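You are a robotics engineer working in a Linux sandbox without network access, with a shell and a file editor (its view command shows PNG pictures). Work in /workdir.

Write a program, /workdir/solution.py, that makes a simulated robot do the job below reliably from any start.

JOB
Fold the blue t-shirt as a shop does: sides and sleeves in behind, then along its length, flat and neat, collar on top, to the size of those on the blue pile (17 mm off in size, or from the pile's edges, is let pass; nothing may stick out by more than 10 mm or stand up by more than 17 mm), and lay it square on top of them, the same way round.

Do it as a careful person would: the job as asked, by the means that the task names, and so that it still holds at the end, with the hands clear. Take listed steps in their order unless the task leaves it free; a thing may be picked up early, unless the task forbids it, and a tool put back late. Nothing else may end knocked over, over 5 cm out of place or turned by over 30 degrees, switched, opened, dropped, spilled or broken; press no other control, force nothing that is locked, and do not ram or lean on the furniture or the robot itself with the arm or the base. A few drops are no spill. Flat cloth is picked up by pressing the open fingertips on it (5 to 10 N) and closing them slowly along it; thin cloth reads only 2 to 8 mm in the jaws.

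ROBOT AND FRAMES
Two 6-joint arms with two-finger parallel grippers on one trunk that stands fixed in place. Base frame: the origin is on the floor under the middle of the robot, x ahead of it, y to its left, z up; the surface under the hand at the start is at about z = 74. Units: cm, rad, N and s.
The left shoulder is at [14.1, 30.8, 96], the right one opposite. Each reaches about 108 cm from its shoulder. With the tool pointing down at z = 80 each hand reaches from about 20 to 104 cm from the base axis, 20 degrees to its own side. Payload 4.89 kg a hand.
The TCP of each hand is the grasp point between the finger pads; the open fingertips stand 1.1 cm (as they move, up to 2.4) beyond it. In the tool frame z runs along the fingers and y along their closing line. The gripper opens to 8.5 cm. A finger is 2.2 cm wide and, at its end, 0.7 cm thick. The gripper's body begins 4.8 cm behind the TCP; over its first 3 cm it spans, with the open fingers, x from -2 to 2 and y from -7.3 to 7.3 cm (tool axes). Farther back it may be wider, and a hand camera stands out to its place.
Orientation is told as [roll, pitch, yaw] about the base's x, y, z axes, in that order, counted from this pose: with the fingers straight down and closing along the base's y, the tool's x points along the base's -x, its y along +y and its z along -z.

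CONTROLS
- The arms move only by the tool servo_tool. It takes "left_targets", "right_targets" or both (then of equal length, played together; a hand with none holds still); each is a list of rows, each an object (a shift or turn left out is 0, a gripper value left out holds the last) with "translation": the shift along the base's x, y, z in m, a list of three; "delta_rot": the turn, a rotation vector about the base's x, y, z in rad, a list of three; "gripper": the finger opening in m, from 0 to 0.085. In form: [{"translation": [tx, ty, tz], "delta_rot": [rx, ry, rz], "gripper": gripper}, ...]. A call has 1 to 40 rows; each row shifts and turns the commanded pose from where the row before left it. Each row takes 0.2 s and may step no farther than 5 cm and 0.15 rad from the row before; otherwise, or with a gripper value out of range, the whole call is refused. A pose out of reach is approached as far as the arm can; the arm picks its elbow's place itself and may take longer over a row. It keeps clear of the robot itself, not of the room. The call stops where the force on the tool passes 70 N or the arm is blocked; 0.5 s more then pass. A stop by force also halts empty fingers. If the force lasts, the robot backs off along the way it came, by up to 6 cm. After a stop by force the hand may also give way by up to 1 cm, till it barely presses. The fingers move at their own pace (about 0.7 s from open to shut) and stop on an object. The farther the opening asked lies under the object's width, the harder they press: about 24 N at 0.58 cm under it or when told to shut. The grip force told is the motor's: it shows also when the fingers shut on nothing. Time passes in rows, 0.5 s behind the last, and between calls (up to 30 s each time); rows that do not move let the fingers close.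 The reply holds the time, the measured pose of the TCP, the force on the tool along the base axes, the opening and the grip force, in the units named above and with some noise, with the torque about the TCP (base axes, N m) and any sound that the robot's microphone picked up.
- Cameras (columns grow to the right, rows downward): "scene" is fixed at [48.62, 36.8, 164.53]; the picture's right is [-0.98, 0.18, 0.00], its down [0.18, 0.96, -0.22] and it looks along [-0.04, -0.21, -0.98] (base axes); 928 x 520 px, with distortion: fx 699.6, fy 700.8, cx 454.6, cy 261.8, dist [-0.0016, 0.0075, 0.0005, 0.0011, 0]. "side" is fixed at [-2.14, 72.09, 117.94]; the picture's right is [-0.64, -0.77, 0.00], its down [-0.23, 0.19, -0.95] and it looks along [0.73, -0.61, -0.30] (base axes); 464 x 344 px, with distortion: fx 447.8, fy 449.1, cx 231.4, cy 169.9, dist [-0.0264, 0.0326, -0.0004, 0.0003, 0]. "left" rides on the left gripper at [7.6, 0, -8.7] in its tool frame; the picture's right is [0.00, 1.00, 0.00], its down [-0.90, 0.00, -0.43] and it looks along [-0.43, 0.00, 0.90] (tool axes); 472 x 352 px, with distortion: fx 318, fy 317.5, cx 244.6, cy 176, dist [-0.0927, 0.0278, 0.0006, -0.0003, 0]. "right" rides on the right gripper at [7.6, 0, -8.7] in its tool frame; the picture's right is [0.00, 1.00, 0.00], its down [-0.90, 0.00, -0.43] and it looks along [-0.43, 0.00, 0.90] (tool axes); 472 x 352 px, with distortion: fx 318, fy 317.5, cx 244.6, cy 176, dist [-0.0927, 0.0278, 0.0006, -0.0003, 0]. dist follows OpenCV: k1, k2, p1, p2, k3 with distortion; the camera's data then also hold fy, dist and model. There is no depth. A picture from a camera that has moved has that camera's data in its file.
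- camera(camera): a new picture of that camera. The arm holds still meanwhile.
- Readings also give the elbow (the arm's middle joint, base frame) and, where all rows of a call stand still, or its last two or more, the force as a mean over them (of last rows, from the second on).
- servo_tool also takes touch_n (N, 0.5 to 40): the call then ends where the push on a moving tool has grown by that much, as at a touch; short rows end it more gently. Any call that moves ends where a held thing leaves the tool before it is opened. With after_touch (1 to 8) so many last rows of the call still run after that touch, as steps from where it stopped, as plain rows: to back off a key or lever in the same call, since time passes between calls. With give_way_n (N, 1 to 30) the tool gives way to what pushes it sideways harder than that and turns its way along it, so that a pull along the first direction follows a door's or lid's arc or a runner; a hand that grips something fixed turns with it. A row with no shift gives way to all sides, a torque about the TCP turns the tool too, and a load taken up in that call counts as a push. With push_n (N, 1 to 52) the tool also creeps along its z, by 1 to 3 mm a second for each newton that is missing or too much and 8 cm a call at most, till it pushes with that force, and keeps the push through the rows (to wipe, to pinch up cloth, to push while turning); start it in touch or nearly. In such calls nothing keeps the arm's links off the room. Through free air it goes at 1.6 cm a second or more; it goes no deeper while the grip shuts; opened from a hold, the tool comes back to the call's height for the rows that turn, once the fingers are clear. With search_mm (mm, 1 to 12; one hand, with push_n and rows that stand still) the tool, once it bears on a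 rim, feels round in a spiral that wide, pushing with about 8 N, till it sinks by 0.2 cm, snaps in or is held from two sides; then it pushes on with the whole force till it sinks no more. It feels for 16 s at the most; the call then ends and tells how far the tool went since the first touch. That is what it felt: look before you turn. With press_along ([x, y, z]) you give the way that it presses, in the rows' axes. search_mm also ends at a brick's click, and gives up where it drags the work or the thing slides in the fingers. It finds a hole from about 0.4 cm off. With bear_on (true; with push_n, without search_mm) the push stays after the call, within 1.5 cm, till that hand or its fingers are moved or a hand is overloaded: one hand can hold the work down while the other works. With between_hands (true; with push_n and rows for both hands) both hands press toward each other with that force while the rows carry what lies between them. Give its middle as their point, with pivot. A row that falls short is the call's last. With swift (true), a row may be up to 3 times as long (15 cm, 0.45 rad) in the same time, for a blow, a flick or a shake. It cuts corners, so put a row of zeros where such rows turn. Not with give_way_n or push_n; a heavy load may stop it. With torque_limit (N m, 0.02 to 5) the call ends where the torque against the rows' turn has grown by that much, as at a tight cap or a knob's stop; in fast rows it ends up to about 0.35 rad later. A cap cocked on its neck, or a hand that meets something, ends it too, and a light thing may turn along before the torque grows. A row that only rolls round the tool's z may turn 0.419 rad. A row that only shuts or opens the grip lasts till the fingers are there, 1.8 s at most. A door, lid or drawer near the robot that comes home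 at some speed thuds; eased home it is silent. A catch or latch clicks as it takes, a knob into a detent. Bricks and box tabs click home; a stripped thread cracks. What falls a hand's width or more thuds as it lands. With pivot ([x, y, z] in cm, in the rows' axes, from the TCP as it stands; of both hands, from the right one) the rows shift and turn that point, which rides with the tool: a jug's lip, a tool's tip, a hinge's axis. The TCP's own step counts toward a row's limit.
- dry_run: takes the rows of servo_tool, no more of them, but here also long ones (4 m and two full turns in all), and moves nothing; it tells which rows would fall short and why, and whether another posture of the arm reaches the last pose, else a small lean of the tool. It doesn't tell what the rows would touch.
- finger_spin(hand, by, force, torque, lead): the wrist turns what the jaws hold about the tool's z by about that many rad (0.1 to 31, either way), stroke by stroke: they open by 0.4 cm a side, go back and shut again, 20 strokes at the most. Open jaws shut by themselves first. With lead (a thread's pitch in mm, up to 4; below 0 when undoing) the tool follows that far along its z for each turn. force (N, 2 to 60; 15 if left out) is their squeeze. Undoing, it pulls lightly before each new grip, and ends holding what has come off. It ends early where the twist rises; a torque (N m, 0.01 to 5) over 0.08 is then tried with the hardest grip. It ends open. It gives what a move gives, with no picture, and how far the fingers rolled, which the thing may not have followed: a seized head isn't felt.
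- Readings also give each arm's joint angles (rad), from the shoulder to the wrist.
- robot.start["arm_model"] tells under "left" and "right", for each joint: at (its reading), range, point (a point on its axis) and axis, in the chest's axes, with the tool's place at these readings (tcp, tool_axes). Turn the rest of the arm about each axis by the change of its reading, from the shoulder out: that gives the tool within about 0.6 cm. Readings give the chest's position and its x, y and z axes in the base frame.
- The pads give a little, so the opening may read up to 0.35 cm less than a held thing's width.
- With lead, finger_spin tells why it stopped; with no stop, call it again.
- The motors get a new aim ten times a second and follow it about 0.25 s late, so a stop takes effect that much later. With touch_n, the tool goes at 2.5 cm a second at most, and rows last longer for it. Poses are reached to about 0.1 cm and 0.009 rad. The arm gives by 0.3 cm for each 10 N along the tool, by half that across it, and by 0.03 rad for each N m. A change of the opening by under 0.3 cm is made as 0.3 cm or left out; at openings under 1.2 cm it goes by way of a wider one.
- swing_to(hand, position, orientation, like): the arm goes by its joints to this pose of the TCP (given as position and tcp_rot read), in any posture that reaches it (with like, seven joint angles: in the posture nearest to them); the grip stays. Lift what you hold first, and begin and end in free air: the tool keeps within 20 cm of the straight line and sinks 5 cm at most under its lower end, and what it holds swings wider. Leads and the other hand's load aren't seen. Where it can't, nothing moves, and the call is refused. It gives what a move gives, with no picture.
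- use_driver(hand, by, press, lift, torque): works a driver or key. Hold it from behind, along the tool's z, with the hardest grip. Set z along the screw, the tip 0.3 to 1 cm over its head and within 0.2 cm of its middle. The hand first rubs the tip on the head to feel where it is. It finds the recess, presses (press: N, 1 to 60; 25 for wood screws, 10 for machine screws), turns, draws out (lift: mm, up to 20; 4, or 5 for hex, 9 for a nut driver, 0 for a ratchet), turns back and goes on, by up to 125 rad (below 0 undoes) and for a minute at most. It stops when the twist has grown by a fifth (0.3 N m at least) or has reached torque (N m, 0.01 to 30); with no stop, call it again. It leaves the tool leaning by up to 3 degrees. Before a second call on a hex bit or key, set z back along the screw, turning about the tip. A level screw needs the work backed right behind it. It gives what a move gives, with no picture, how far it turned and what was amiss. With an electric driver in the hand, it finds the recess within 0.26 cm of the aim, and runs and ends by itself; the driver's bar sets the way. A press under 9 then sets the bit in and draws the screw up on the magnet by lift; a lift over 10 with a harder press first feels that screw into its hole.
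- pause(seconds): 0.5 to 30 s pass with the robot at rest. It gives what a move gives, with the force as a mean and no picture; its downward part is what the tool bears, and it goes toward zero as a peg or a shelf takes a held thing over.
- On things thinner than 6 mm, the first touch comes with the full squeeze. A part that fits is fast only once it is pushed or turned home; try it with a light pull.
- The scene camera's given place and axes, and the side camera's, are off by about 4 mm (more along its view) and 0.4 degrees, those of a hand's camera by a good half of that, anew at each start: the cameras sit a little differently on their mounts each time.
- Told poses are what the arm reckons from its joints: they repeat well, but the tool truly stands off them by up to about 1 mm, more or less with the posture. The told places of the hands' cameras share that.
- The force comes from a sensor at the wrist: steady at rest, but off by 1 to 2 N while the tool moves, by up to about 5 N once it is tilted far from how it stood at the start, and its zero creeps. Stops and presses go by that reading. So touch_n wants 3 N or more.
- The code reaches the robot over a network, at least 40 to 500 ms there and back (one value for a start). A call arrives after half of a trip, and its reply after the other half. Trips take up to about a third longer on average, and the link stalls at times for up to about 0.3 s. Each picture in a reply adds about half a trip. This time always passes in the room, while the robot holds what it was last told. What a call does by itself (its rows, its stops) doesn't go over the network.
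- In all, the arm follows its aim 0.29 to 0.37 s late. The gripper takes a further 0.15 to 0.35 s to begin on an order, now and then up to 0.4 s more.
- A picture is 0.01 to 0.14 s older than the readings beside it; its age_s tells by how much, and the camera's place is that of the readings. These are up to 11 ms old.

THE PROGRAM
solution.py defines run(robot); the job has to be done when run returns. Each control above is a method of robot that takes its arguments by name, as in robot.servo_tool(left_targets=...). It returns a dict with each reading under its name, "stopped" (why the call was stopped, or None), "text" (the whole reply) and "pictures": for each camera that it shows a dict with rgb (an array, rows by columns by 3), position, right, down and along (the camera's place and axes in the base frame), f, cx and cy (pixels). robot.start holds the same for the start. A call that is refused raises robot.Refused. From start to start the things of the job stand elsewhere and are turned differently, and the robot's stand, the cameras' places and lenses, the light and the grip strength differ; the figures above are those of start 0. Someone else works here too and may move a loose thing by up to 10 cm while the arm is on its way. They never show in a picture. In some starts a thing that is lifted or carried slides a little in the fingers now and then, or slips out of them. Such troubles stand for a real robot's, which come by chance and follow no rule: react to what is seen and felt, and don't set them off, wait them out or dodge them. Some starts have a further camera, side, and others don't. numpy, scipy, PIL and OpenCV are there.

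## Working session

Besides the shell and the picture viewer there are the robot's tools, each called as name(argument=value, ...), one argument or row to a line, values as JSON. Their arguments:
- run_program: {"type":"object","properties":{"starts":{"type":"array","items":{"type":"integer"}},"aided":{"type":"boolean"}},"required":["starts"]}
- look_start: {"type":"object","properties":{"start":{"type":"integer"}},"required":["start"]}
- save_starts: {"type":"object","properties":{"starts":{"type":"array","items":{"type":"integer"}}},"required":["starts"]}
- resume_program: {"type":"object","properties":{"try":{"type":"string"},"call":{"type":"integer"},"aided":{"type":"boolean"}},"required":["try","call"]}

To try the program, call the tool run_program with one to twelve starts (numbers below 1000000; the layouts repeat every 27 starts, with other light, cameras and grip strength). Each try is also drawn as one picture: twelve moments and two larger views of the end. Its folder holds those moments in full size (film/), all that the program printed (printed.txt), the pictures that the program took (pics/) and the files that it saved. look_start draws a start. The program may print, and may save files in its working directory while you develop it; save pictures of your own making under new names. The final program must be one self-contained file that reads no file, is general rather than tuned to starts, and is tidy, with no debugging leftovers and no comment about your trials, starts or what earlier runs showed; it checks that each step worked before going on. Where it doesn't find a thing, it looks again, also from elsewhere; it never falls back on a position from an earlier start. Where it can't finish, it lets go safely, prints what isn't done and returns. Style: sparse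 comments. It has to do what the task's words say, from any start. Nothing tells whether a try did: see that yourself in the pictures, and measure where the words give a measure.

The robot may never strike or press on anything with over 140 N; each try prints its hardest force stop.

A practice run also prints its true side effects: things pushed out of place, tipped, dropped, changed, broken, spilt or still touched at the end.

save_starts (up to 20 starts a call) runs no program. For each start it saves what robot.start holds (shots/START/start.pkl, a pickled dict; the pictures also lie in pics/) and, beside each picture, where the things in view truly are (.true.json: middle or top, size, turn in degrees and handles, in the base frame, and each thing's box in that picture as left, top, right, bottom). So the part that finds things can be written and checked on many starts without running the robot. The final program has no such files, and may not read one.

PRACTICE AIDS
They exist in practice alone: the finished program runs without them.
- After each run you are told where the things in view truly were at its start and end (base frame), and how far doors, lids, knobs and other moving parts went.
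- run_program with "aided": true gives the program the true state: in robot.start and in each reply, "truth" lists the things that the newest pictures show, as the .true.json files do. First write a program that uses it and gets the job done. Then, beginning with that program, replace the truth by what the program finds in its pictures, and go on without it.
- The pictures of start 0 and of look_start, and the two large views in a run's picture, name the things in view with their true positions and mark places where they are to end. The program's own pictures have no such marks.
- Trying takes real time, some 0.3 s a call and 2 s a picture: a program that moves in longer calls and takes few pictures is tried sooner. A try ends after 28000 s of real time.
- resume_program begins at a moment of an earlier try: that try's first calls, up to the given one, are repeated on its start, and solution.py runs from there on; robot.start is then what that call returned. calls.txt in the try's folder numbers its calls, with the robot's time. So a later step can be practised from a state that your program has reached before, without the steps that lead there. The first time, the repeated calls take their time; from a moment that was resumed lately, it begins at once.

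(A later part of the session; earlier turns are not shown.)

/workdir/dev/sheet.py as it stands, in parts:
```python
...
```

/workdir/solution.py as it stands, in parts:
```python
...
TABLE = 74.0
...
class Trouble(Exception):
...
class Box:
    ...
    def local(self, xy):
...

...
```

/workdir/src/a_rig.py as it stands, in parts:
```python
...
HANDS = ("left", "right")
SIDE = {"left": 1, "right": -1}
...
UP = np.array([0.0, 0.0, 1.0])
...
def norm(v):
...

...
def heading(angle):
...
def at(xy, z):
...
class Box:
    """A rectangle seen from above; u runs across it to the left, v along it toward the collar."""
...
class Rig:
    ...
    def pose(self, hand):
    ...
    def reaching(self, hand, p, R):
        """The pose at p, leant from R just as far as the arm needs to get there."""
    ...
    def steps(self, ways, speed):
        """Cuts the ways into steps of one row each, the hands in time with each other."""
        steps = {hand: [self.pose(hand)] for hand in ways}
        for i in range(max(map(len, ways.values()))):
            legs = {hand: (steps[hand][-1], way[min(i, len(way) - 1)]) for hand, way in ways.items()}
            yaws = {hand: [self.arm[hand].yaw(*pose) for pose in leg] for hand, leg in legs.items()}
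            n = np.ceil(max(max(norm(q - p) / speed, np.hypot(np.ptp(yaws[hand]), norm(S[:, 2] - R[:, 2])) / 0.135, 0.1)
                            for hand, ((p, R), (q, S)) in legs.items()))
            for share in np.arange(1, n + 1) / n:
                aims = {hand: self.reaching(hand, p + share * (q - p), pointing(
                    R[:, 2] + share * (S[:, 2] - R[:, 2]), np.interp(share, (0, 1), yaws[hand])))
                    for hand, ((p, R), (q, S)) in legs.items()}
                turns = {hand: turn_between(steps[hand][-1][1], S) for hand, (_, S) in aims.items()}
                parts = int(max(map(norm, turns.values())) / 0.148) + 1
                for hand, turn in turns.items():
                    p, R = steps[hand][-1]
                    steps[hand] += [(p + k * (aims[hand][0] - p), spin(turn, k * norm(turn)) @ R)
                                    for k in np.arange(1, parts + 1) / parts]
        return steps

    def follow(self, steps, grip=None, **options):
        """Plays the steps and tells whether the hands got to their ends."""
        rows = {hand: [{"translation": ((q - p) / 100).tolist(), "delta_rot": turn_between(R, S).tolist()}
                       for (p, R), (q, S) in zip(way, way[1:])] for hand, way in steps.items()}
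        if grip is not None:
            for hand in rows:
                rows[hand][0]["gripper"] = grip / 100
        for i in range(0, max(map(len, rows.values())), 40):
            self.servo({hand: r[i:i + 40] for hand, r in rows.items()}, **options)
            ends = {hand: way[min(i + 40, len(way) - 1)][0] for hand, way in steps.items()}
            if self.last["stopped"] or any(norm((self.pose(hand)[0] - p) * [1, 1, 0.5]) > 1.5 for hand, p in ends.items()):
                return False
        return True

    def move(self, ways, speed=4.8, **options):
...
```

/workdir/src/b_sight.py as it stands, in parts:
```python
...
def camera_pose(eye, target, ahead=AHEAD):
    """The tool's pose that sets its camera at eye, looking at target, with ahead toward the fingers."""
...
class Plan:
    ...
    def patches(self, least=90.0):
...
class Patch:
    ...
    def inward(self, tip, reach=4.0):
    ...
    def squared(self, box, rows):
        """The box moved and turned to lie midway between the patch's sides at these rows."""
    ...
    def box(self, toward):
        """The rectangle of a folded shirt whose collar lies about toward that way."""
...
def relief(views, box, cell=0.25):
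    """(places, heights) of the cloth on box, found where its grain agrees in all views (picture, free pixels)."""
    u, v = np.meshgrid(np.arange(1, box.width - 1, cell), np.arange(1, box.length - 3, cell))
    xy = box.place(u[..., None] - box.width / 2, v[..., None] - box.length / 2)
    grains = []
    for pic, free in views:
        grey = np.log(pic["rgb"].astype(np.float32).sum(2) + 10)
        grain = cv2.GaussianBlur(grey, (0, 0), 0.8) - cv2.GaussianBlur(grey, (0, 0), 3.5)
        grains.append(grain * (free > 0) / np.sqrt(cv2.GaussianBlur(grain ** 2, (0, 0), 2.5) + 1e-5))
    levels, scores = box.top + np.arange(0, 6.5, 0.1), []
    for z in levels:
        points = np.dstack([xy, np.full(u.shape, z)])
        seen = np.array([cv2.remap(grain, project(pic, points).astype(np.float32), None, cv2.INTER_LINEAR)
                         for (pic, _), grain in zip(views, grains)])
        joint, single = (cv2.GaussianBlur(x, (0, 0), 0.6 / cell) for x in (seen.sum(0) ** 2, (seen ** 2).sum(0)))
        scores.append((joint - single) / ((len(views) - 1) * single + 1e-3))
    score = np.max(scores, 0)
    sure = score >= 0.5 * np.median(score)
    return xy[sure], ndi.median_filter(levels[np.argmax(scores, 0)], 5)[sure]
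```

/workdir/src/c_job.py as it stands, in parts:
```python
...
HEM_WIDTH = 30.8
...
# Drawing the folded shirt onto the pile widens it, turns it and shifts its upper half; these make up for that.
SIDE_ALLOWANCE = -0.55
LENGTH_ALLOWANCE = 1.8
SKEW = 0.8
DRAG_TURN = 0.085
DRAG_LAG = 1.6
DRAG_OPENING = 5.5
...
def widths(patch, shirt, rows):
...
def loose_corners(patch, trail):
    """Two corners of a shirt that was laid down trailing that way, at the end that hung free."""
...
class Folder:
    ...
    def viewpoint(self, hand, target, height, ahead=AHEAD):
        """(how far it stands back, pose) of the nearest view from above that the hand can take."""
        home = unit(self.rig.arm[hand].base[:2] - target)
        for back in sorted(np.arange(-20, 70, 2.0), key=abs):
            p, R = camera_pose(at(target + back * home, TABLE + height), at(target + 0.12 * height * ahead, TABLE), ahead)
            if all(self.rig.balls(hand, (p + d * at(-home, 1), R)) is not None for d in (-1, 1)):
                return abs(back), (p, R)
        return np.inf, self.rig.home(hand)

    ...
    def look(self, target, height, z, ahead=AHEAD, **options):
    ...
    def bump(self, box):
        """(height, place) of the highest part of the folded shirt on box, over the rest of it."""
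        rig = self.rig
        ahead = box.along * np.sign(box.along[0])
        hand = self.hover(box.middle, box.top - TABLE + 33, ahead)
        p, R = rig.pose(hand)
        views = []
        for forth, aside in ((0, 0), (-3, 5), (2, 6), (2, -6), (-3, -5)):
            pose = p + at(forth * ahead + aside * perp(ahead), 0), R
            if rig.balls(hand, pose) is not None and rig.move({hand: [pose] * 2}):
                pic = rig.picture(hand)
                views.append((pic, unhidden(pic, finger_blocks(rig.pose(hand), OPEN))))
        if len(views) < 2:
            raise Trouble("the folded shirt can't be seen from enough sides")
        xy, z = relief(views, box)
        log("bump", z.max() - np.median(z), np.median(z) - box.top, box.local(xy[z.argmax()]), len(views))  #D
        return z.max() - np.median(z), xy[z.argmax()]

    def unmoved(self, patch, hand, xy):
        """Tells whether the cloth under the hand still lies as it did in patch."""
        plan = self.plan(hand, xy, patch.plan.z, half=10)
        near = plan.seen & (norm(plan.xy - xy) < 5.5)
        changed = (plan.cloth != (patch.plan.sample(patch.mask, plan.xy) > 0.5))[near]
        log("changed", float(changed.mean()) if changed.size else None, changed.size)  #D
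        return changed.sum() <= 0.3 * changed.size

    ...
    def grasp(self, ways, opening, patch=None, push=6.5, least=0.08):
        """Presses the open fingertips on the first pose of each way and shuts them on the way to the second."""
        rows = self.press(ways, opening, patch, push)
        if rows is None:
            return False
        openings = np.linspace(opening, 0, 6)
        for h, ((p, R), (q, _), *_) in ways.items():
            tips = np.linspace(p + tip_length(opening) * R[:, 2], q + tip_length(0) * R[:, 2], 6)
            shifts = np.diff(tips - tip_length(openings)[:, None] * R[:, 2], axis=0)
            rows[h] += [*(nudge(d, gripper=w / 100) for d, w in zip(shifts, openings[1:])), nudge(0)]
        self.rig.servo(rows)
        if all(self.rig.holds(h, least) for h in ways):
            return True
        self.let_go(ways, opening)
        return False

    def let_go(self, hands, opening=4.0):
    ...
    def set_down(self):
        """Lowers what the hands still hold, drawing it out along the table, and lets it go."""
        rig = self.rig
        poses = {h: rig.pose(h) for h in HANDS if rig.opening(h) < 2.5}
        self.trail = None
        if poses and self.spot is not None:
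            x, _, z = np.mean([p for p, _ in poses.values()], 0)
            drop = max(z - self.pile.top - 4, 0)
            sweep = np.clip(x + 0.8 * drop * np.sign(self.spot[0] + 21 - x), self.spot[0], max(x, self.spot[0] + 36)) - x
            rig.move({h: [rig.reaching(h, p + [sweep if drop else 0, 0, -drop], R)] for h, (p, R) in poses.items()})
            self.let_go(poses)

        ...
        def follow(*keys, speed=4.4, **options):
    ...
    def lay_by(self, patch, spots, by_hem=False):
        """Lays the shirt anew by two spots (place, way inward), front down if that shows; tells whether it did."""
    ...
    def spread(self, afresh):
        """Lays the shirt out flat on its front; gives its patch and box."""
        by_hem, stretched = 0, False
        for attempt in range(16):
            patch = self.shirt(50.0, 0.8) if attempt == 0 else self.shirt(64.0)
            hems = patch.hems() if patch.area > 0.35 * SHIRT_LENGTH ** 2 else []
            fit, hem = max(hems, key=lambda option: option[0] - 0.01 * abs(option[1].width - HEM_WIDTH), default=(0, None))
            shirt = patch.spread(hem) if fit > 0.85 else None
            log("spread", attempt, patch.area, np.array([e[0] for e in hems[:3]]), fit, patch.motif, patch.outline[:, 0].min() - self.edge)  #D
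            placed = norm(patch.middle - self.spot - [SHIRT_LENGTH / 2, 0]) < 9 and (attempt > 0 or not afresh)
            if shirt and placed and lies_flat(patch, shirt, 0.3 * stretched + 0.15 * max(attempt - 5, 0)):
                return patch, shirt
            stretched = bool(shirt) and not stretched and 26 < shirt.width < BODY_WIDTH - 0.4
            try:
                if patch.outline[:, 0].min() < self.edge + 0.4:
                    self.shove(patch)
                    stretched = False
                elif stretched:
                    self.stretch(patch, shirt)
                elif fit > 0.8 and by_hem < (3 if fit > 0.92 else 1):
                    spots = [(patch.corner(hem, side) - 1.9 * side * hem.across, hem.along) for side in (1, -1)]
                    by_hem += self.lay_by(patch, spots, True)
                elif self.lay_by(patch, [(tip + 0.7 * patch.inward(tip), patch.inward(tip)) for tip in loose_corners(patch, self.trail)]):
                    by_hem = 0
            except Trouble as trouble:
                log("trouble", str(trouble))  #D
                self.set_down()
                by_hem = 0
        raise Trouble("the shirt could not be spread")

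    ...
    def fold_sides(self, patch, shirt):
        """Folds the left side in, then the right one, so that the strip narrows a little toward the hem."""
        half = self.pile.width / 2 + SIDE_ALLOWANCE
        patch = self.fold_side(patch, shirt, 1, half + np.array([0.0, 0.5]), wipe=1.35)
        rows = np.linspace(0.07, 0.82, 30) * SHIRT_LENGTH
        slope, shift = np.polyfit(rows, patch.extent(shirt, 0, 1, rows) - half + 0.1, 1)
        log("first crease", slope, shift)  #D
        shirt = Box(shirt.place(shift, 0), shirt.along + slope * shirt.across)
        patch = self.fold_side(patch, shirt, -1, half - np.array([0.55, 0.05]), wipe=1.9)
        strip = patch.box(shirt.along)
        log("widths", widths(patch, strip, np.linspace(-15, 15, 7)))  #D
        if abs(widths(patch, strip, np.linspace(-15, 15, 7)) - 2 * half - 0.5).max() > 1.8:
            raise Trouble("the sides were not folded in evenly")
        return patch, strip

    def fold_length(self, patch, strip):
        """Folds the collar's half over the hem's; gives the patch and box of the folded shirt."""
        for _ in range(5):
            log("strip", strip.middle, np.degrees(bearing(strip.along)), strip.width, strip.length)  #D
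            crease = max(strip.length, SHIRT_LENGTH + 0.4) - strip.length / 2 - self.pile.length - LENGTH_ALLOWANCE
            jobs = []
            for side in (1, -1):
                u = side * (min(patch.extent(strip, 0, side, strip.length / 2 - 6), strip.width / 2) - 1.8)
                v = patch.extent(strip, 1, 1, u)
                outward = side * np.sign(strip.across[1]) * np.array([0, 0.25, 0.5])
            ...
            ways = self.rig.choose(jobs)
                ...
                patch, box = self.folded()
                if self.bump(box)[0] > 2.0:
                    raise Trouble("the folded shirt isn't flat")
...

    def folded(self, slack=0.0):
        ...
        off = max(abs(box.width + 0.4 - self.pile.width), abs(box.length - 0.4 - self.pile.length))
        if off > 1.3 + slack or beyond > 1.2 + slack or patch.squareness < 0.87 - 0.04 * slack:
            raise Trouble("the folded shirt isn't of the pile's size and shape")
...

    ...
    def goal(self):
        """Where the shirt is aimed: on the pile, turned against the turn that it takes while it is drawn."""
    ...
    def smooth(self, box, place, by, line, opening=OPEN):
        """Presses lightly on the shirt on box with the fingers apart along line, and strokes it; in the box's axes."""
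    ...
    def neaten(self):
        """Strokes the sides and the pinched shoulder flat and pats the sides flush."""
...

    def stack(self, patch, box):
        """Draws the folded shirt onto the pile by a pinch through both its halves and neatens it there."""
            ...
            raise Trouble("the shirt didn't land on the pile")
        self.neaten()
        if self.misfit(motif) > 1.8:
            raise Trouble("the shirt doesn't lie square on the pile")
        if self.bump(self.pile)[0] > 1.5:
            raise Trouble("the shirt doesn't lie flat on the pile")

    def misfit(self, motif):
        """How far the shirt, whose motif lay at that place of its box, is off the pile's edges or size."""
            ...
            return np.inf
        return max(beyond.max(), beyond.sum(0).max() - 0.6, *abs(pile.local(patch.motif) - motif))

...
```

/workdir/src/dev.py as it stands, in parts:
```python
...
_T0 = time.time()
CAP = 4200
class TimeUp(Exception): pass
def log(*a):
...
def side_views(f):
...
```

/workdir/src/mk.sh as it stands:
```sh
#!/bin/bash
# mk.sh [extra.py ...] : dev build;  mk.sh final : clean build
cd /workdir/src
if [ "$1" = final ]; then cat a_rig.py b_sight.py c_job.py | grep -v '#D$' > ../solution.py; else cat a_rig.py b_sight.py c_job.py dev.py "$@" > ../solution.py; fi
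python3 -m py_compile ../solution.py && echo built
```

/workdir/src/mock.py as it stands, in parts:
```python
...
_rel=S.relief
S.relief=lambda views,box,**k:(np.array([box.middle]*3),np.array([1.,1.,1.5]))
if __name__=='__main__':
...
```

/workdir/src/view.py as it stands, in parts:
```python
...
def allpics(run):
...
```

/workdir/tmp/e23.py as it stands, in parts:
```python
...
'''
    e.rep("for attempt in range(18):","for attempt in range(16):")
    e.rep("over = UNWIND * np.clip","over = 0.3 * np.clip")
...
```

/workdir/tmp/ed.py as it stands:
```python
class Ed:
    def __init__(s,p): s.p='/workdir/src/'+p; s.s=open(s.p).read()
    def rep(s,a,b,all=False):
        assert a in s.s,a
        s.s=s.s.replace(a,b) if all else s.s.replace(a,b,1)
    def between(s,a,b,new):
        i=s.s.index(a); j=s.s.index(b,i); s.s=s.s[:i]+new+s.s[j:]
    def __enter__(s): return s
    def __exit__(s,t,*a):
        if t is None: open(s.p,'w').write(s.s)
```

View /workdir/tmp/s1.png

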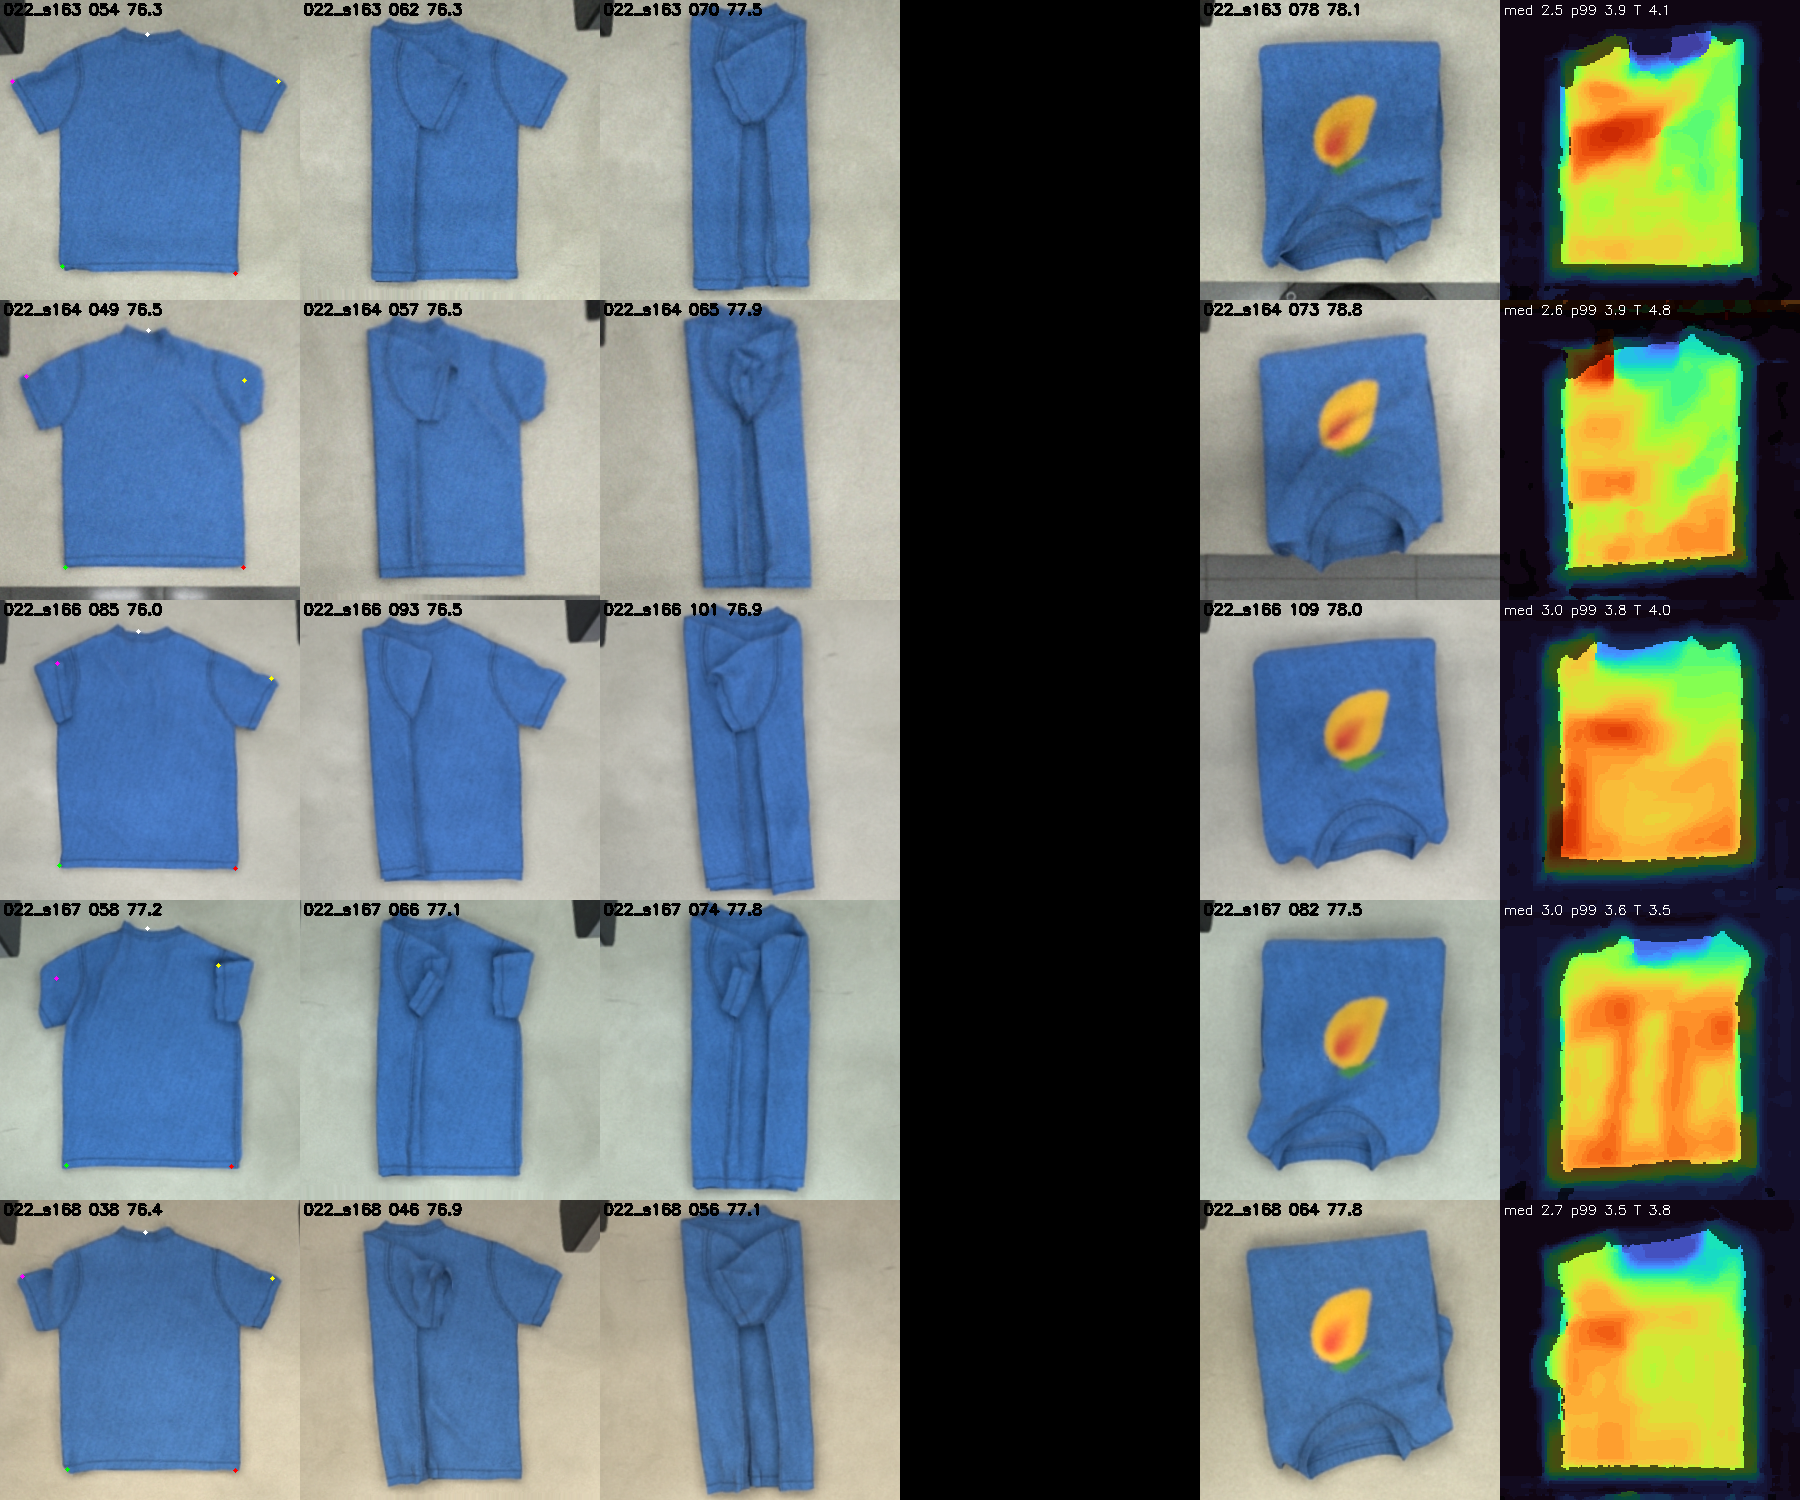

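View /workdir/tmp/s2.png

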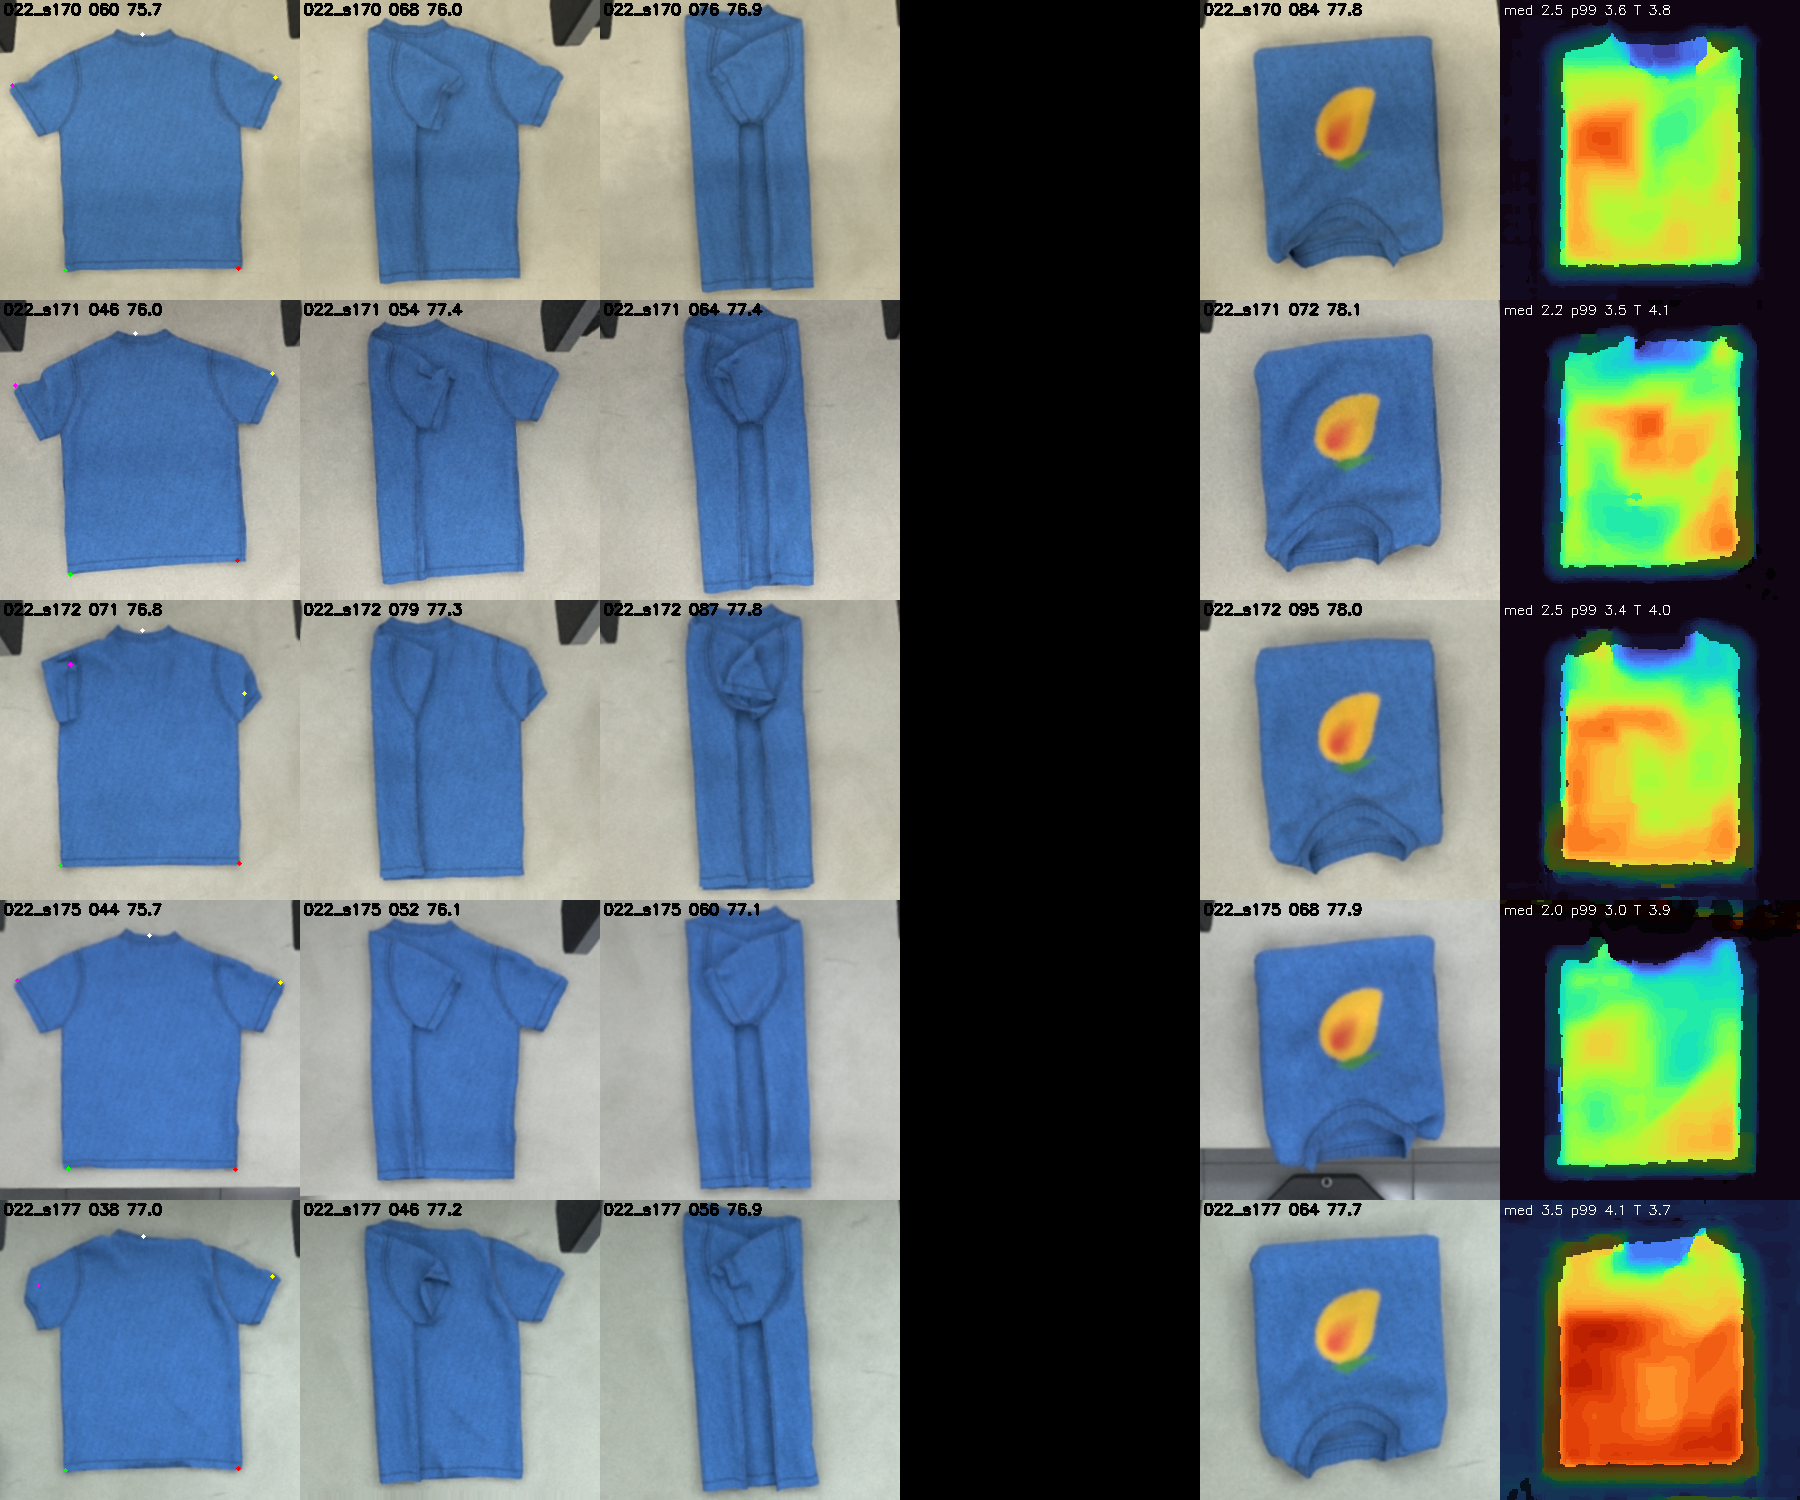

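```bash
cd /workdir; cat > tmp/e24.py <<'E'
import sys; sys.path.insert(0,'/workdir/tmp')
from ed import Ed
with Ed('b_sight.py') as e:
    e.between('    """(places, heights) of the cloth on box','    grains = []','''    """(u, v, z) of points of the cloth on box, found where its grain agrees in all views (picture, free pixels)."""
    u, v = np.meshgrid(np.arange(0, box.width, cell) - box.width / 2, np.arange(1, box.length - 1, cell) - box.length / 2)
    xy = box.place(u[..., None], v[..., None])
''')
    e.between('    sure = score >=','\0' if 0 else 'ndi.median_filter(levels','''    sure = ndi.binary_erosion(score >= 0.7 * np.median(score), iterations=2, border_value=1)
    return u[sure], v[sure], ''')
with Ed('c_job.py') as e:
    e.rep("SIDE_ALLOWANCE = -0.55","SIDE_ALLOWANCE = -0.45"); e.rep("SKEW = 0.8","SKEW = 1.0"); e.rep("DRAG_LAG = 1.6","DRAG_LAG = 1.7")
    e.rep('"""(height, place) of the highest part of the folded shirt on box, over the rest of it."""','"""How far the highest part of the folded shirt on box stands over the rest, and its place in the box."""')
    e.between("        xy, z = relief(views, box)","    def unmoved",'''        u, v, z = relief(views, box)
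        log("bump", z.max() - np.median(z), np.median(z) - box.top, u[z.argmax()], v[z.argmax()], len(views))  #D
        return z.max() - np.median(z), np.array([u[z.argmax()], v[z.argmax()]])

''')
    e.rep("half + np.array([0.0, 0.5]), wipe=1.35","half + np.array([-0.1, 0.5]), wipe=1.35")
    e.rep("half - np.array([0.55, 0.05])","half - np.array([1.15, 0.05])")
    e.between('        log("widths"','            raise Trouble("the sides were not','''        rows = np.linspace(-15, 15, 7)
        log("widths", widths(patch, strip, rows))  #D
        if abs(widths(patch, strip, rows) - 2 * half - 0.04 * rows).max() > 1.5:
''')
    e.rep("if off > 1.3 + slack or beyond > 1.2 + slack or","if off > 1.05 + slack or beyond > 0.75 + slack or")
    e.between('''        self.neaten()
''','    def misfit','''        self.neaten()
        if self.flatten() > 1.25:
            raise Trouble("the shirt doesn't lie flat on the pile")
        if self.misfit(motif) > 1.5:
            raise Trouble("the shirt doesn't lie square on the pile")

''')
    e.rep("    def stack(self, patch, box):",'''    def flatten(self):
        """Strokes down what stands up from the shirt on the pile; gives the height that is left."""
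        height, place = self.bump(self.pile)
        for _ in range(4):
            if height < 0.85:
                break
            self.smooth(self.pile, np.clip(place, -7.3, 7.3), by=(0, np.copysign(1.2, place[1])), line=(0, 1), opening=2.0)
            height, place = self.bump(self.pile)
        return height

    def stack(self, patch, box):''')
    e.rep("*abs(pile.local(patch.motif) - motif))","abs(pile.local(patch.motif) - motif).max() - 0.4)")
    e.rep("0.3 * stretched + 0.15 * max(attempt - 5, 0)","0.3 * stretched + 0.1 * max(attempt - 5, 0)")
    e.rep("for attempt in range(16):","for attempt in range(18):")
    e.rep('''        except Trouble as trouble:
            print("Not done:", trouble)''','''        except Exception as trouble:
            log("error", traceback.format_exc())  #D
            print("Not done:", trouble)''')
with Ed('dev.py') as e:
    e.rep("class TimeUp(Exception)","class TimeUp(BaseException)"); e.rep("CAP = 4200","CAP = 5400")
with Ed('mock.py') as e:
    e.rep("(np.array([box.middle]*3),np.array([1.,1.,1.5]))","(np.array([1.,2,8]),np.array([1.,2,-3]),np.array([1.,1.,2.]))")
E
python3 tmp/e24.py; tail -22 src/b_sight.py
cat > src/v1.py <<'E'

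_run = run
_bump = Folder.bump
def _bump2(f, box):
    f.rig.tag = "check" if box.top > TABLE + 1 else "line_up"
    r = _bump(f, box); f.rig.tag = None
    return r
Folder.bump = _bump2
_stack = Folder.stack
def _stack2(f, patch, box):
    _stack(f, patch, box)
    log("DONE")
    side_views(f)
Folder.stack = _stack2
def run(robot):
    try:
        _run(robot)
    except TimeUp:
        print("time up")
    print("real", round(time.time() - _T0))
E
src/mk.sh v1.py; python3 src/mock.py 0 2 15 2>&1 | cut -c1-400; src/mk.sh final; awk 'length>120{print FILENAME": "FNR": "length": "$0}' solution.py
```

```text
    return eyes[0] + share[0] * rays[0]


def relief(views, box, cell=0.25):
    """(u, v, z) of points of the cloth on box, found where its grain agrees in all views (picture, free pixels)."""
    u, v = np.meshgrid(np.arange(0, box.width, cell) - box.width / 2, np.arange(1, box.length - 1, cell) - box.length / 2)
    xy = box.place(u[..., None], v[..., None])
    grains = []
    for pic, free in views:
        grey = np.log(pic["rgb"].astype(np.float32).sum(2) + 10)
        grain = cv2.GaussianBlur(grey, (0, 0), 0.8) - cv2.GaussianBlur(grey, (0, 0), 3.5)
        grains.append(grain * (free > 0) / np.sqrt(cv2.GaussianBlur(grain ** 2, (0, 0), 2.5) + 1e-5))
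    levels, scores = box.top + np.arange(0, 6.5, 0.1), []
    for z in levels:
        points = np.dstack([xy, np.full(u.shape, z)])
        seen = np.array([cv2.remap(grain, project(pic, points).astype(np.float32), None, cv2.INTER_LINEAR)
                         for (pic, _), grain in zip(views, grains)])
        joint, single = (cv2.GaussianBlur(x, (0, 0), 0.6 / cell) for x in (seen.sum(0) ** 2, (seen ** 2).sum(0)))
        scores.append((joint - single) / ((len(views) - 1) * single + 1e-3))
    score = np.max(scores, 0)
    sure = ndi.binary_erosion(score >= 0.7 * np.median(score), iterations=2, border_value=1)
    return u[sure], v[sure], ndi.median_filter(levels[np.argmax(scores, 0)], 5)[sure]
built
real 12
0 t=344 calls 184 cpu 12 clear 2.5 slides 2 ('', 106, 5, -100.0, [('l', [46.0, 88.0, 80.0], [-0.0, -0.0, -1.0], '')]) ('', 108, 5, -100.0, [('l', [48.0, 67.0, 80.0], [-0.0, -0.0, -1.0], '')])
real 24
2 t=344 calls 191 cpu 12 clear 1.0 slides 2 ('', 119, 5, -100.0, [('l', [86.0, 50.0, 80.0], [0.0, -0.0, -1.0], '')])
real 35
15 t=343 calls 184 cpu 11 clear 4.6 slides 2 ('', 108, 5, -100.0, [('l', [39.0, 33.0, 80.0], [0.0, 0.0, -1.0], '')]) ('', 110, 5, -100.0, [('l', [37.0, 11.0, 80.0], [-0.0, 0.0, -1.0], '')])
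built
solution.py: 250: 123:             if self.last["stopped"] or any(norm((self.pose(hand)[0] - p) * [1, 1, 0.5]) > 1.5 for hand, p in ends.items()):
solution.py: 453: 127:         box = self.squared(Box(middle, heading(np.radians(angle + 90 * turns))), np.linspace(-0.36, 0.3, 20) * size[turns % 2])
solution.py: 469: 121:         return [(fit, box) for i, (fit, box) in enumerate(found) if all(box.along @ b.along < 0.8 for _, b in found[:i])]
solution.py: 493: 122:     u, v = np.meshgrid(np.arange(0, box.width, cell) - box.width / 2, np.arange(1, box.length - 1, cell) - box.length / 2)
solution.py: 612: 122:             p, R = camera_pose(at(target + back * home, TABLE + height), at(target + 0.12 * height * ahead, TABLE), ahead)
solution.py: 755: 123:         self.rig.move({h: [(p + d * UP, R) for d in (0.1, 0.2, 0.3, 0.4, 6)] for h, (p, R) in poses.items()}, grip=opening)
solution.py: 765: 121:             sweep = np.clip(x + 0.8 * drop * np.sign(self.spot[0] + 21 - x), self.spot[0], max(x, self.spot[0] + 36)) - x
solution.py: 818: 121:         rig.move({hand: [(at(q, z), S) for q, S in way[1:-1] + way[-2:]]}, speed=3.0, push_n=4.0, press_along=[0, 0, -1])
solution.py: 854: 134:         follow({h: (at([p[0], y + SIDE[h] * widest / 2], p[2]), R) for h in HANDS for p, R in [rig.pose(h)]}, speed=0.35, touch_n=3.5)
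solution.py: 913: 123:             fit, hem = max(hems, key=lambda option: option[0] - 0.01 * abs(option[1].width - HEM_WIDTH), default=(0, None))
solution.py: 928: 138:                 elif self.lay_by(patch, [(tip + 0.7 * patch.inward(tip), patch.inward(tip)) for tip in loose_corners(patch, self.trail)]):
solution.py: 1052: 125:         """Turns the folded shirt the pile's way round and slides it beside the pile; gives its patch, box and the way on."""
solution.py: 1063: 134:             path = [goal.place(-reach * np.cos(a), reach * np.sin(a)) for a in np.linspace(first, 0, 1 + int(abs(first) / 0.2 + 0.8))]
solution.py: 1111: 123:             self.smooth(self.pile, np.clip(place, -7.3, 7.3), by=(0, np.copysign(1.2, place[1])), line=(0, 1), opening=2.0)
solution.py: 1152: 129:             beside = [p for p in self.look(pile.place(-14, 0), 54.0, TABLE + 1).patches(40) if norm(p.middle - pile.middle) < 38]
```

```bash
cd /workdir; cat > tmp/t27.py <<'E'
import sys,re; sys.path.insert(0,'/workdir/src')
from view import *
G={}; exec(open('/workdir/src/a_rig.py').read()+open('/workdir/src/b_sight.py').read(),G)
num=lambda l:[float(v) for v in re.findall(r'-?\d+\.?\d*(?:e-?\d+)?',l[7:])]
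for folder in sorted(glob.glob(f'runs/{sys.argv[1]}_start*')):
    D=allpics(folder[5:]); L=open(folder+'/log.txt').read().split('\n'); out=[]
    for tag in ('line_up','check'):
        V=[d for d in D if d.get('tag')==tag]
        if not V: continue
        groups=[[V[0]]]
        for d in V[1:]:
            if int(d['f'][-7:-4])-int(groups[-1][-1]['f'][-7:-4])>3: groups.append([])
            groups[-1].append(d)
        for g in groups:
            i=[k for k,l in enumerate(L) if '#%d pic'%int(g[0]['f'][-7:-4]) in l][0]
            x=num([l for l in L[:i] if re.match(r'\[....\] '+('pile' if tag=='check' else 'package'),l)][-1])
            box=Box(x[:2],heading(np.radians(x[2])),x[3],x[4],x[5] if tag=='check' else 74.)
            u,v,z=G['relief']([(d['pic'],d['free']) for d in g],box)
            out.append('%s +%.1f at %5.1f %5.1f T %.1f'%(tag,z.max()-np.median(z),u[z.argmax()],v[z.argmax()],g[0]['tee']['top_z']-(80.2 if tag=='check' else 74)))
    print(folder[5:],' | '.join(out))
E
python3 tmp/t27.py 022; python3 tmp/t27.py 021 | cut -c1-120
```

```text
022_start163 line_up +1.6 at   3.7   0.9 T 4.1 | check +0.9 at  -3.1 -10.2 T 3.2
022_start164 line_up +1.7 at   4.1   7.2 T 4.8 | check +1.0 at   4.4   0.8 T 3.1 | check +1.0 at   4.7   2.0 T 3.2
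022_start166 line_up +1.1 at   7.5  -8.0 T 4.0 | check +0.7 at   8.4  -7.9 T 3.3
022_start167 line_up +0.7 at   4.6 -10.5 T 3.5 | check +0.6 at   6.9  -3.4 T 3.1
022_start168 line_up +1.0 at   4.3   1.4 T 3.8 | check +0.8 at   6.1  -5.2 T 3.2 | check +0.7 at   5.4 -10.2 T 2.9
022_start170 line_up +1.3 at   3.9   0.3 T 3.8 | check +0.9 at   4.1   0.9 T 3.1 | check +0.9 at   3.9   1.1 T 3.1
022_start171 line_up +1.5 at   0.0   1.5 T 4.1 | check +0.9 at  -6.8  -8.1 T 3.3 | check +0.8 at  -0.1  -1.4 T 3.0
022_start172 line_up +1.1 at   4.9  -9.2 T 4.0 | check +1.2 at   6.9  -0.2 T 3.6 | check +0.8 at   6.4  -7.2 T 3.3
022_start175 line_up +1.3 at  -6.4  -7.8 T 3.9 | check +1.1 at  -6.1  -8.9 T 3.3 | check +0.8 at   2.1  -0.6 T 3.2
022_start177 line_up +0.8 at   6.7  -2.5 T 3.7 | check +1.0 at   8.6 -10.2 T 3.1 | check +0.6 at  -7.4 -10.2 T 2.9
022_start183 line_up +1.7 at   5.9  -7.8 T 4.8 | check +1.5 at   9.1  -7.2 T 4.0 | check +1.2 at   8.8  -8.4 T 3.7
022_start188 line_up +1.9 at   4.4   8.2 T 4.5 | check +1.2 at   8.3  -4.9 T 3.7 | check +1.3 at   8.1  -3.9 T 3.7
021_start135 line_up +1.2 at   4.9   0.8 T 3.7 | check +1.7 at   7.1  -4.1 T 4.3
021_start137 line_up +1.0 at   7.0   0.2 T 3.6 | check +1.5 at   7.4   2.3 T 4.3
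021_start138 
021_start142 line_up +1.9 at   6.0  -0.6 T 4.3 | check +2.3 at   6.9  -3.4 T 5.0
021_start147 line_up +0.8 at   2.9   1.3 T 3.4 | check +1.2 at   7.4  -3.5 T 4.0
021_start148 
021_start149 line_up +0.7 at  -6.2  -3.1 T 3.1 | check +1.4 at   6.6  -5.7 T 4.3
021_start150 
021_start152 
021_start154 
021_start157 line_up +0.9 at   6.5  -0.6 T 3.3 | check +1.4 at   6.9  -4.7 T 4.0
021_start159 line_up +1.4 at   6.1  -8.2 T 3.9 | check +1.3 at   6.3  -7.7 T 4.1
```

```bash
cd /workdir; cat > tmp/e25.py <<'E'
import sys; sys.path.insert(0,'/workdir/tmp')
from ed import Ed
with Ed('a_rig.py') as e:
    e.between('            ends = {hand: way[min(i + 40','                return False','''            off = [self.pose(hand)[0] - way[min(i + 40, len(way) - 1)][0] for hand, way in steps.items()]
            if self.last["stopped"] or norm(np.multiply(off, [1, 1, 0.5])).max() > 1.5:
''')
    e.rep('''            n = np.ceil(max(max(norm(q - p) / speed, np.hypot(np.ptp(yaws[hand]), norm(S[:, 2] - R[:, 2])) / 0.135, 0.1)
                            for hand, ((p, R), (q, S)) in legs.items()))
''','''            shift = max(norm(q - p) for (p, _), (q, _) in legs.values())
            angle = max(np.hypot(np.ptp(yaws[hand]), norm(S[:, 2] - R[:, 2])) for hand, ((_, R), (_, S)) in legs.items())
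            n = np.ceil(max(shift / speed, angle / 0.135, 0.1))
'''.replace("for hand, ((_, R), (_, S)) in legs.items())","for hand, ((_, R), (_, S)) in legs.items())").replace("yaws[hand]), norm(S[:, 2] - R[:, 2])) for hand, (","yaws[h]), norm(S[:, 2] - R[:, 2])) for h, ("))
with Ed('b_sight.py') as e:
    e.rep('''        box = self.squared(Box(middle, heading(np.radians(angle + 90 * turns))), np.linspace(-0.36, 0.3, 20) * size[turns % 2])
''','''        rows = np.linspace(-0.36, 0.3, 20) * size[turns % 2]
        box = self.squared(Box(middle, heading(np.radians(angle + 90 * turns))), rows)
''')
    e.rep('''        return [(fit, box) for i, (fit, box) in enumerate(found) if all(box.along @ b.along < 0.8 for _, b in found[:i])]
''','''        return [(fit, a) for i, (fit, a) in enumerate(found) if all(a.along @ b.along < 0.8 for _, b in found[:i])]
''')
    e.rep('''    u, v = np.meshgrid(np.arange(0, box.width, cell) - box.width / 2, np.arange(1, box.length - 1, cell) - box.length / 2)
''','''    u, v = np.meshgrid(*(np.arange(-half, half, cell) for half in (box.width / 2, box.length / 2 - 1)))
''')
with Ed('c_job.py') as e:
    e.rep("if self.bump(box)[0] > 2.0:","if self.bump(box)[0] > 2.1:")
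    e.rep('''        for back in sorted(np.arange(-20, 70, 2.0), key=abs):
            p, R = camera_pose(at(target + back * home, TABLE + height), at(target + 0.12 * height * ahead, TABLE), ahead)
''','''        aim = at(target + 0.12 * height * ahead, TABLE)
        for back in sorted(np.arange(-20, 70, 2.0), key=abs):
            p, R = camera_pose(at(target + back * home, TABLE + height), aim, ahead)
''')
    e.rep('''        self.rig.move({h: [(p + d * UP, R) for d in (0.1, 0.2, 0.3, 0.4, 6)] for h, (p, R) in poses.items()}, grip=opening)
''','''        ways = {h: [(p + lift * UP, R) for lift in (0.1, 0.2, 0.3, 0.4, 6)] for h, (p, R) in poses.items()}
        self.rig.move(ways, grip=opening)
''')
    e.between("            drop = max(z - self.pile.top - 4, 0)","            self.let_go(poses)",'''            near, drop = self.spot[0], max(z - self.pile.top - 4, 0)
            end = np.clip(x + 0.8 * drop * np.sign(near + 21 - x), near, max(x, near + 36)) if drop else x
            rig.move({h: [rig.reaching(h, p + [end - x, 0, -drop], R)] for h, (p, R) in poses.items()})
''')
    e.rep('''        rig.move({hand: [(at(q, z), S) for q, S in way[1:-1] + way[-2:]]}, speed=3.0, push_n=4.0, press_along=[0, 0, -1])
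''','''        way = [(at(q, z), S) for q, S in way[1:-1] + way[-2:]]
        rig.move({hand: way}, speed=3.0, push_n=4.0, press_along=[0, 0, -1])
''')
    e.rep('''        follow({h: (at([p[0], y + SIDE[h] * widest / 2], p[2]), R) for h in HANDS for p, R in [rig.pose(h)]}, speed=0.35, touch_n=3.5)
''','''        apart = {h: (at([p[0], y + SIDE[h] * widest / 2], p[2]), R) for h, (p, R) in zip(HANDS, map(rig.pose, HANDS))}
        follow(apart, speed=0.35, touch_n=3.5)
''')
    e.rep('''            fit, hem = max(hems, key=lambda option: option[0] - 0.01 * abs(option[1].width - HEM_WIDTH), default=(0, None))
''','''            fit, hem = max(hems, key=lambda end: end[0] - 0.01 * abs(end[1].width - HEM_WIDTH), default=(0, None))
''')
    e.rep('''                elif self.lay_by(patch, [(tip + 0.7 * patch.inward(tip), patch.inward(tip)) for tip in loose_corners(patch, self.trail)]):
                    by_hem = 0
''','''                else:
                    tips = loose_corners(patch, self.trail)
                    if self.lay_by(patch, [(tip + 0.7 * patch.inward(tip), patch.inward(tip)) for tip in tips]):
                        by_hem = 0
''')
    e.rep('''"""Turns the folded shirt the pile's way round and slides it beside the pile; gives its patch, box and the way on."""''',
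          '''"""Turns the folded shirt the pile's way round and slides it beside it; gives its patch, box and way on."""''')
    e.rep('''            path = [goal.place(-reach * np.cos(a), reach * np.sin(a)) for a in np.linspace(first, 0, 1 + int(abs(first) / 0.2 + 0.8))]
''','''            arc = np.linspace(first, 0, int(abs(first) / 0.2 + 1.8))
            path = [goal.place(-reach * np.cos(a), reach * np.sin(a)) for a in arc]
''')
    e.rep('''            self.smooth(self.pile, np.clip(place, -7.3, 7.3), by=(0, np.copysign(1.2, place[1])), line=(0, 1), opening=2.0)
''','''            outward = 0, np.copysign(1.2, place[1])
            self.smooth(self.pile, np.clip(place, -7.6, 7.6), by=outward, line=(0, 1), opening=2.0)
''')
    e.rep('''            beside = [p for p in self.look(pile.place(-14, 0), 54.0, TABLE + 1).patches(40) if norm(p.middle - pile.middle) < 38]
''','''            patches = self.look(pile.place(-14, 0), 54.0, TABLE + 1).patches(40)
            beside = [p for p in patches if norm(p.middle - pile.middle) < 38]
''')
E
python3 tmp/e25.py; src/mk.sh final; awk 'length>120{print FILENAME": "FNR": "length": "$0}' solution.py; grep -n "log(\|traceback" solution.py; python3 -m pyflakes solution.py 2>&1 | head; src/mk.sh v1.py; python3 src/mock.py 0 13 2>&1 | cut -c1-400; grep -v "^\[....\] #" tmp/mock/13/log.txt | cut -c1-160 | tail -40
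```

```text
built
400:        grey = np.log(self.grey)
499:        grey = np.log(pic["rgb"].astype(np.float32).sum(2) + 10)
python3.13: No module named pyflakes
built
real 12
0 t=344 calls 184 cpu 12 clear 2.5 slides 2 ('', 106, 5, -100.0, [('l', [46.0, 88.0, 80.0], [-0.0, -0.0, -1.0], '')]) ('', 108, 5, -100.0, [('l', [48.0, 67.0, 80.0], [-0.0, -0.0, -1.0], '')])
real 25
13 t=348 calls 194 cpu 13 clear 6.3 slides 2 ('', 118, 5, -100.0, [('l', [71.0, 45.0, 80.0], [-0.0, -0.0, -1.0], '')]) ('', 120, 5, -100.0, [('l', [64.0, 24.0, 80.0], [-0.0, -0.0, -1.0], '')])
[  18] kept [0.06, -0.14, 0.09]
[  18] beyond -1 [0.82, -0.11] [2.0, 31.6]
[  18] widths [17.6, 17.6, 17.6, 17.6, 17.6, 17.6, 17.6]
[  18] strip [72.28, -8.82] 0.54 17.6 43.02
[  18] changed 0.01 2377
[  19] package [59.3, -8.93] -179.59 18.2 22.86 [-0.02, -3.22] 1.0 0.04
[  19] bump 1.0 -73.0 8.0 -3.0 4
[  19] off stage -16.5 7.14 2.68 26.54
[  19] slide left 1.06 [59.3, -8.93] [59.88, 4.03] 2.68
[  19] package [59.99, 4.02] -25.67 18.27 22.94 [0.01, -3.09] 0.99 0.04
[  20] off stage -4.51 2.09 -0.0 26.57
[  20] slide left -0.03 [59.99, 4.02] [60.08, 8.99] -0.0
[  20] pile [71.74, 32.88] -20.98 18.88 22.85 80.19 [-0.01, -3.33]
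[  20] package [60.08, 8.99] -25.87 18.22 22.96 [0.01, -3.1] 0.99 0.0
[  21] off stage -0.03 -0.08 0.0 26.55
[  21] changed 0.0 2264
[  22] on pile [-0.0, -0.0] -0.01 18.11 22.78 [-0.01, -0.21] [[-0.44, -0.43], [-0.14, -0.07]]
[  22] smooth (5.5, -3.2) True
[  22] touch at 1.3 0.0
[  22] smooth (-6.2, -4.0) True
[  22] touch at 1.3 0.0
[  22] smooth (5.2, 3.0) True
[  22] touch at 1.3 0.0
[  22] pat 1 True
[  22] pat -1 True
[  23] bump 1.0 -79.19 8.0 -3.0 5
[  23] smooth [7.6, -3.0] True
[  23] touch at 1.31 0.0
[  23] bump 1.0 -79.19 8.0 -3.0 5
[  23] smooth [7.6, -3.0] True
[  23] touch at 1.3 0.0
[  24] bump 1.0 -79.19 8.0 -3.0 5
[  24] smooth [7.6, -3.0] True
[  24] touch at 1.3 0.0
[  24] bump 1.0 -79.19 8.0 -3.0 5
[  24] smooth [7.6, -3.0] True
[  24] touch at 1.31 0.0
[  25] bump 1.0 -79.19 8.0 -3.0 5
[  25] on pile [-0.0, -0.0] -0.02 18.11 22.77 [-0.01, -0.21] [[-0.44, -0.43], [-0.14, -0.07]]
[  25] DONE
```

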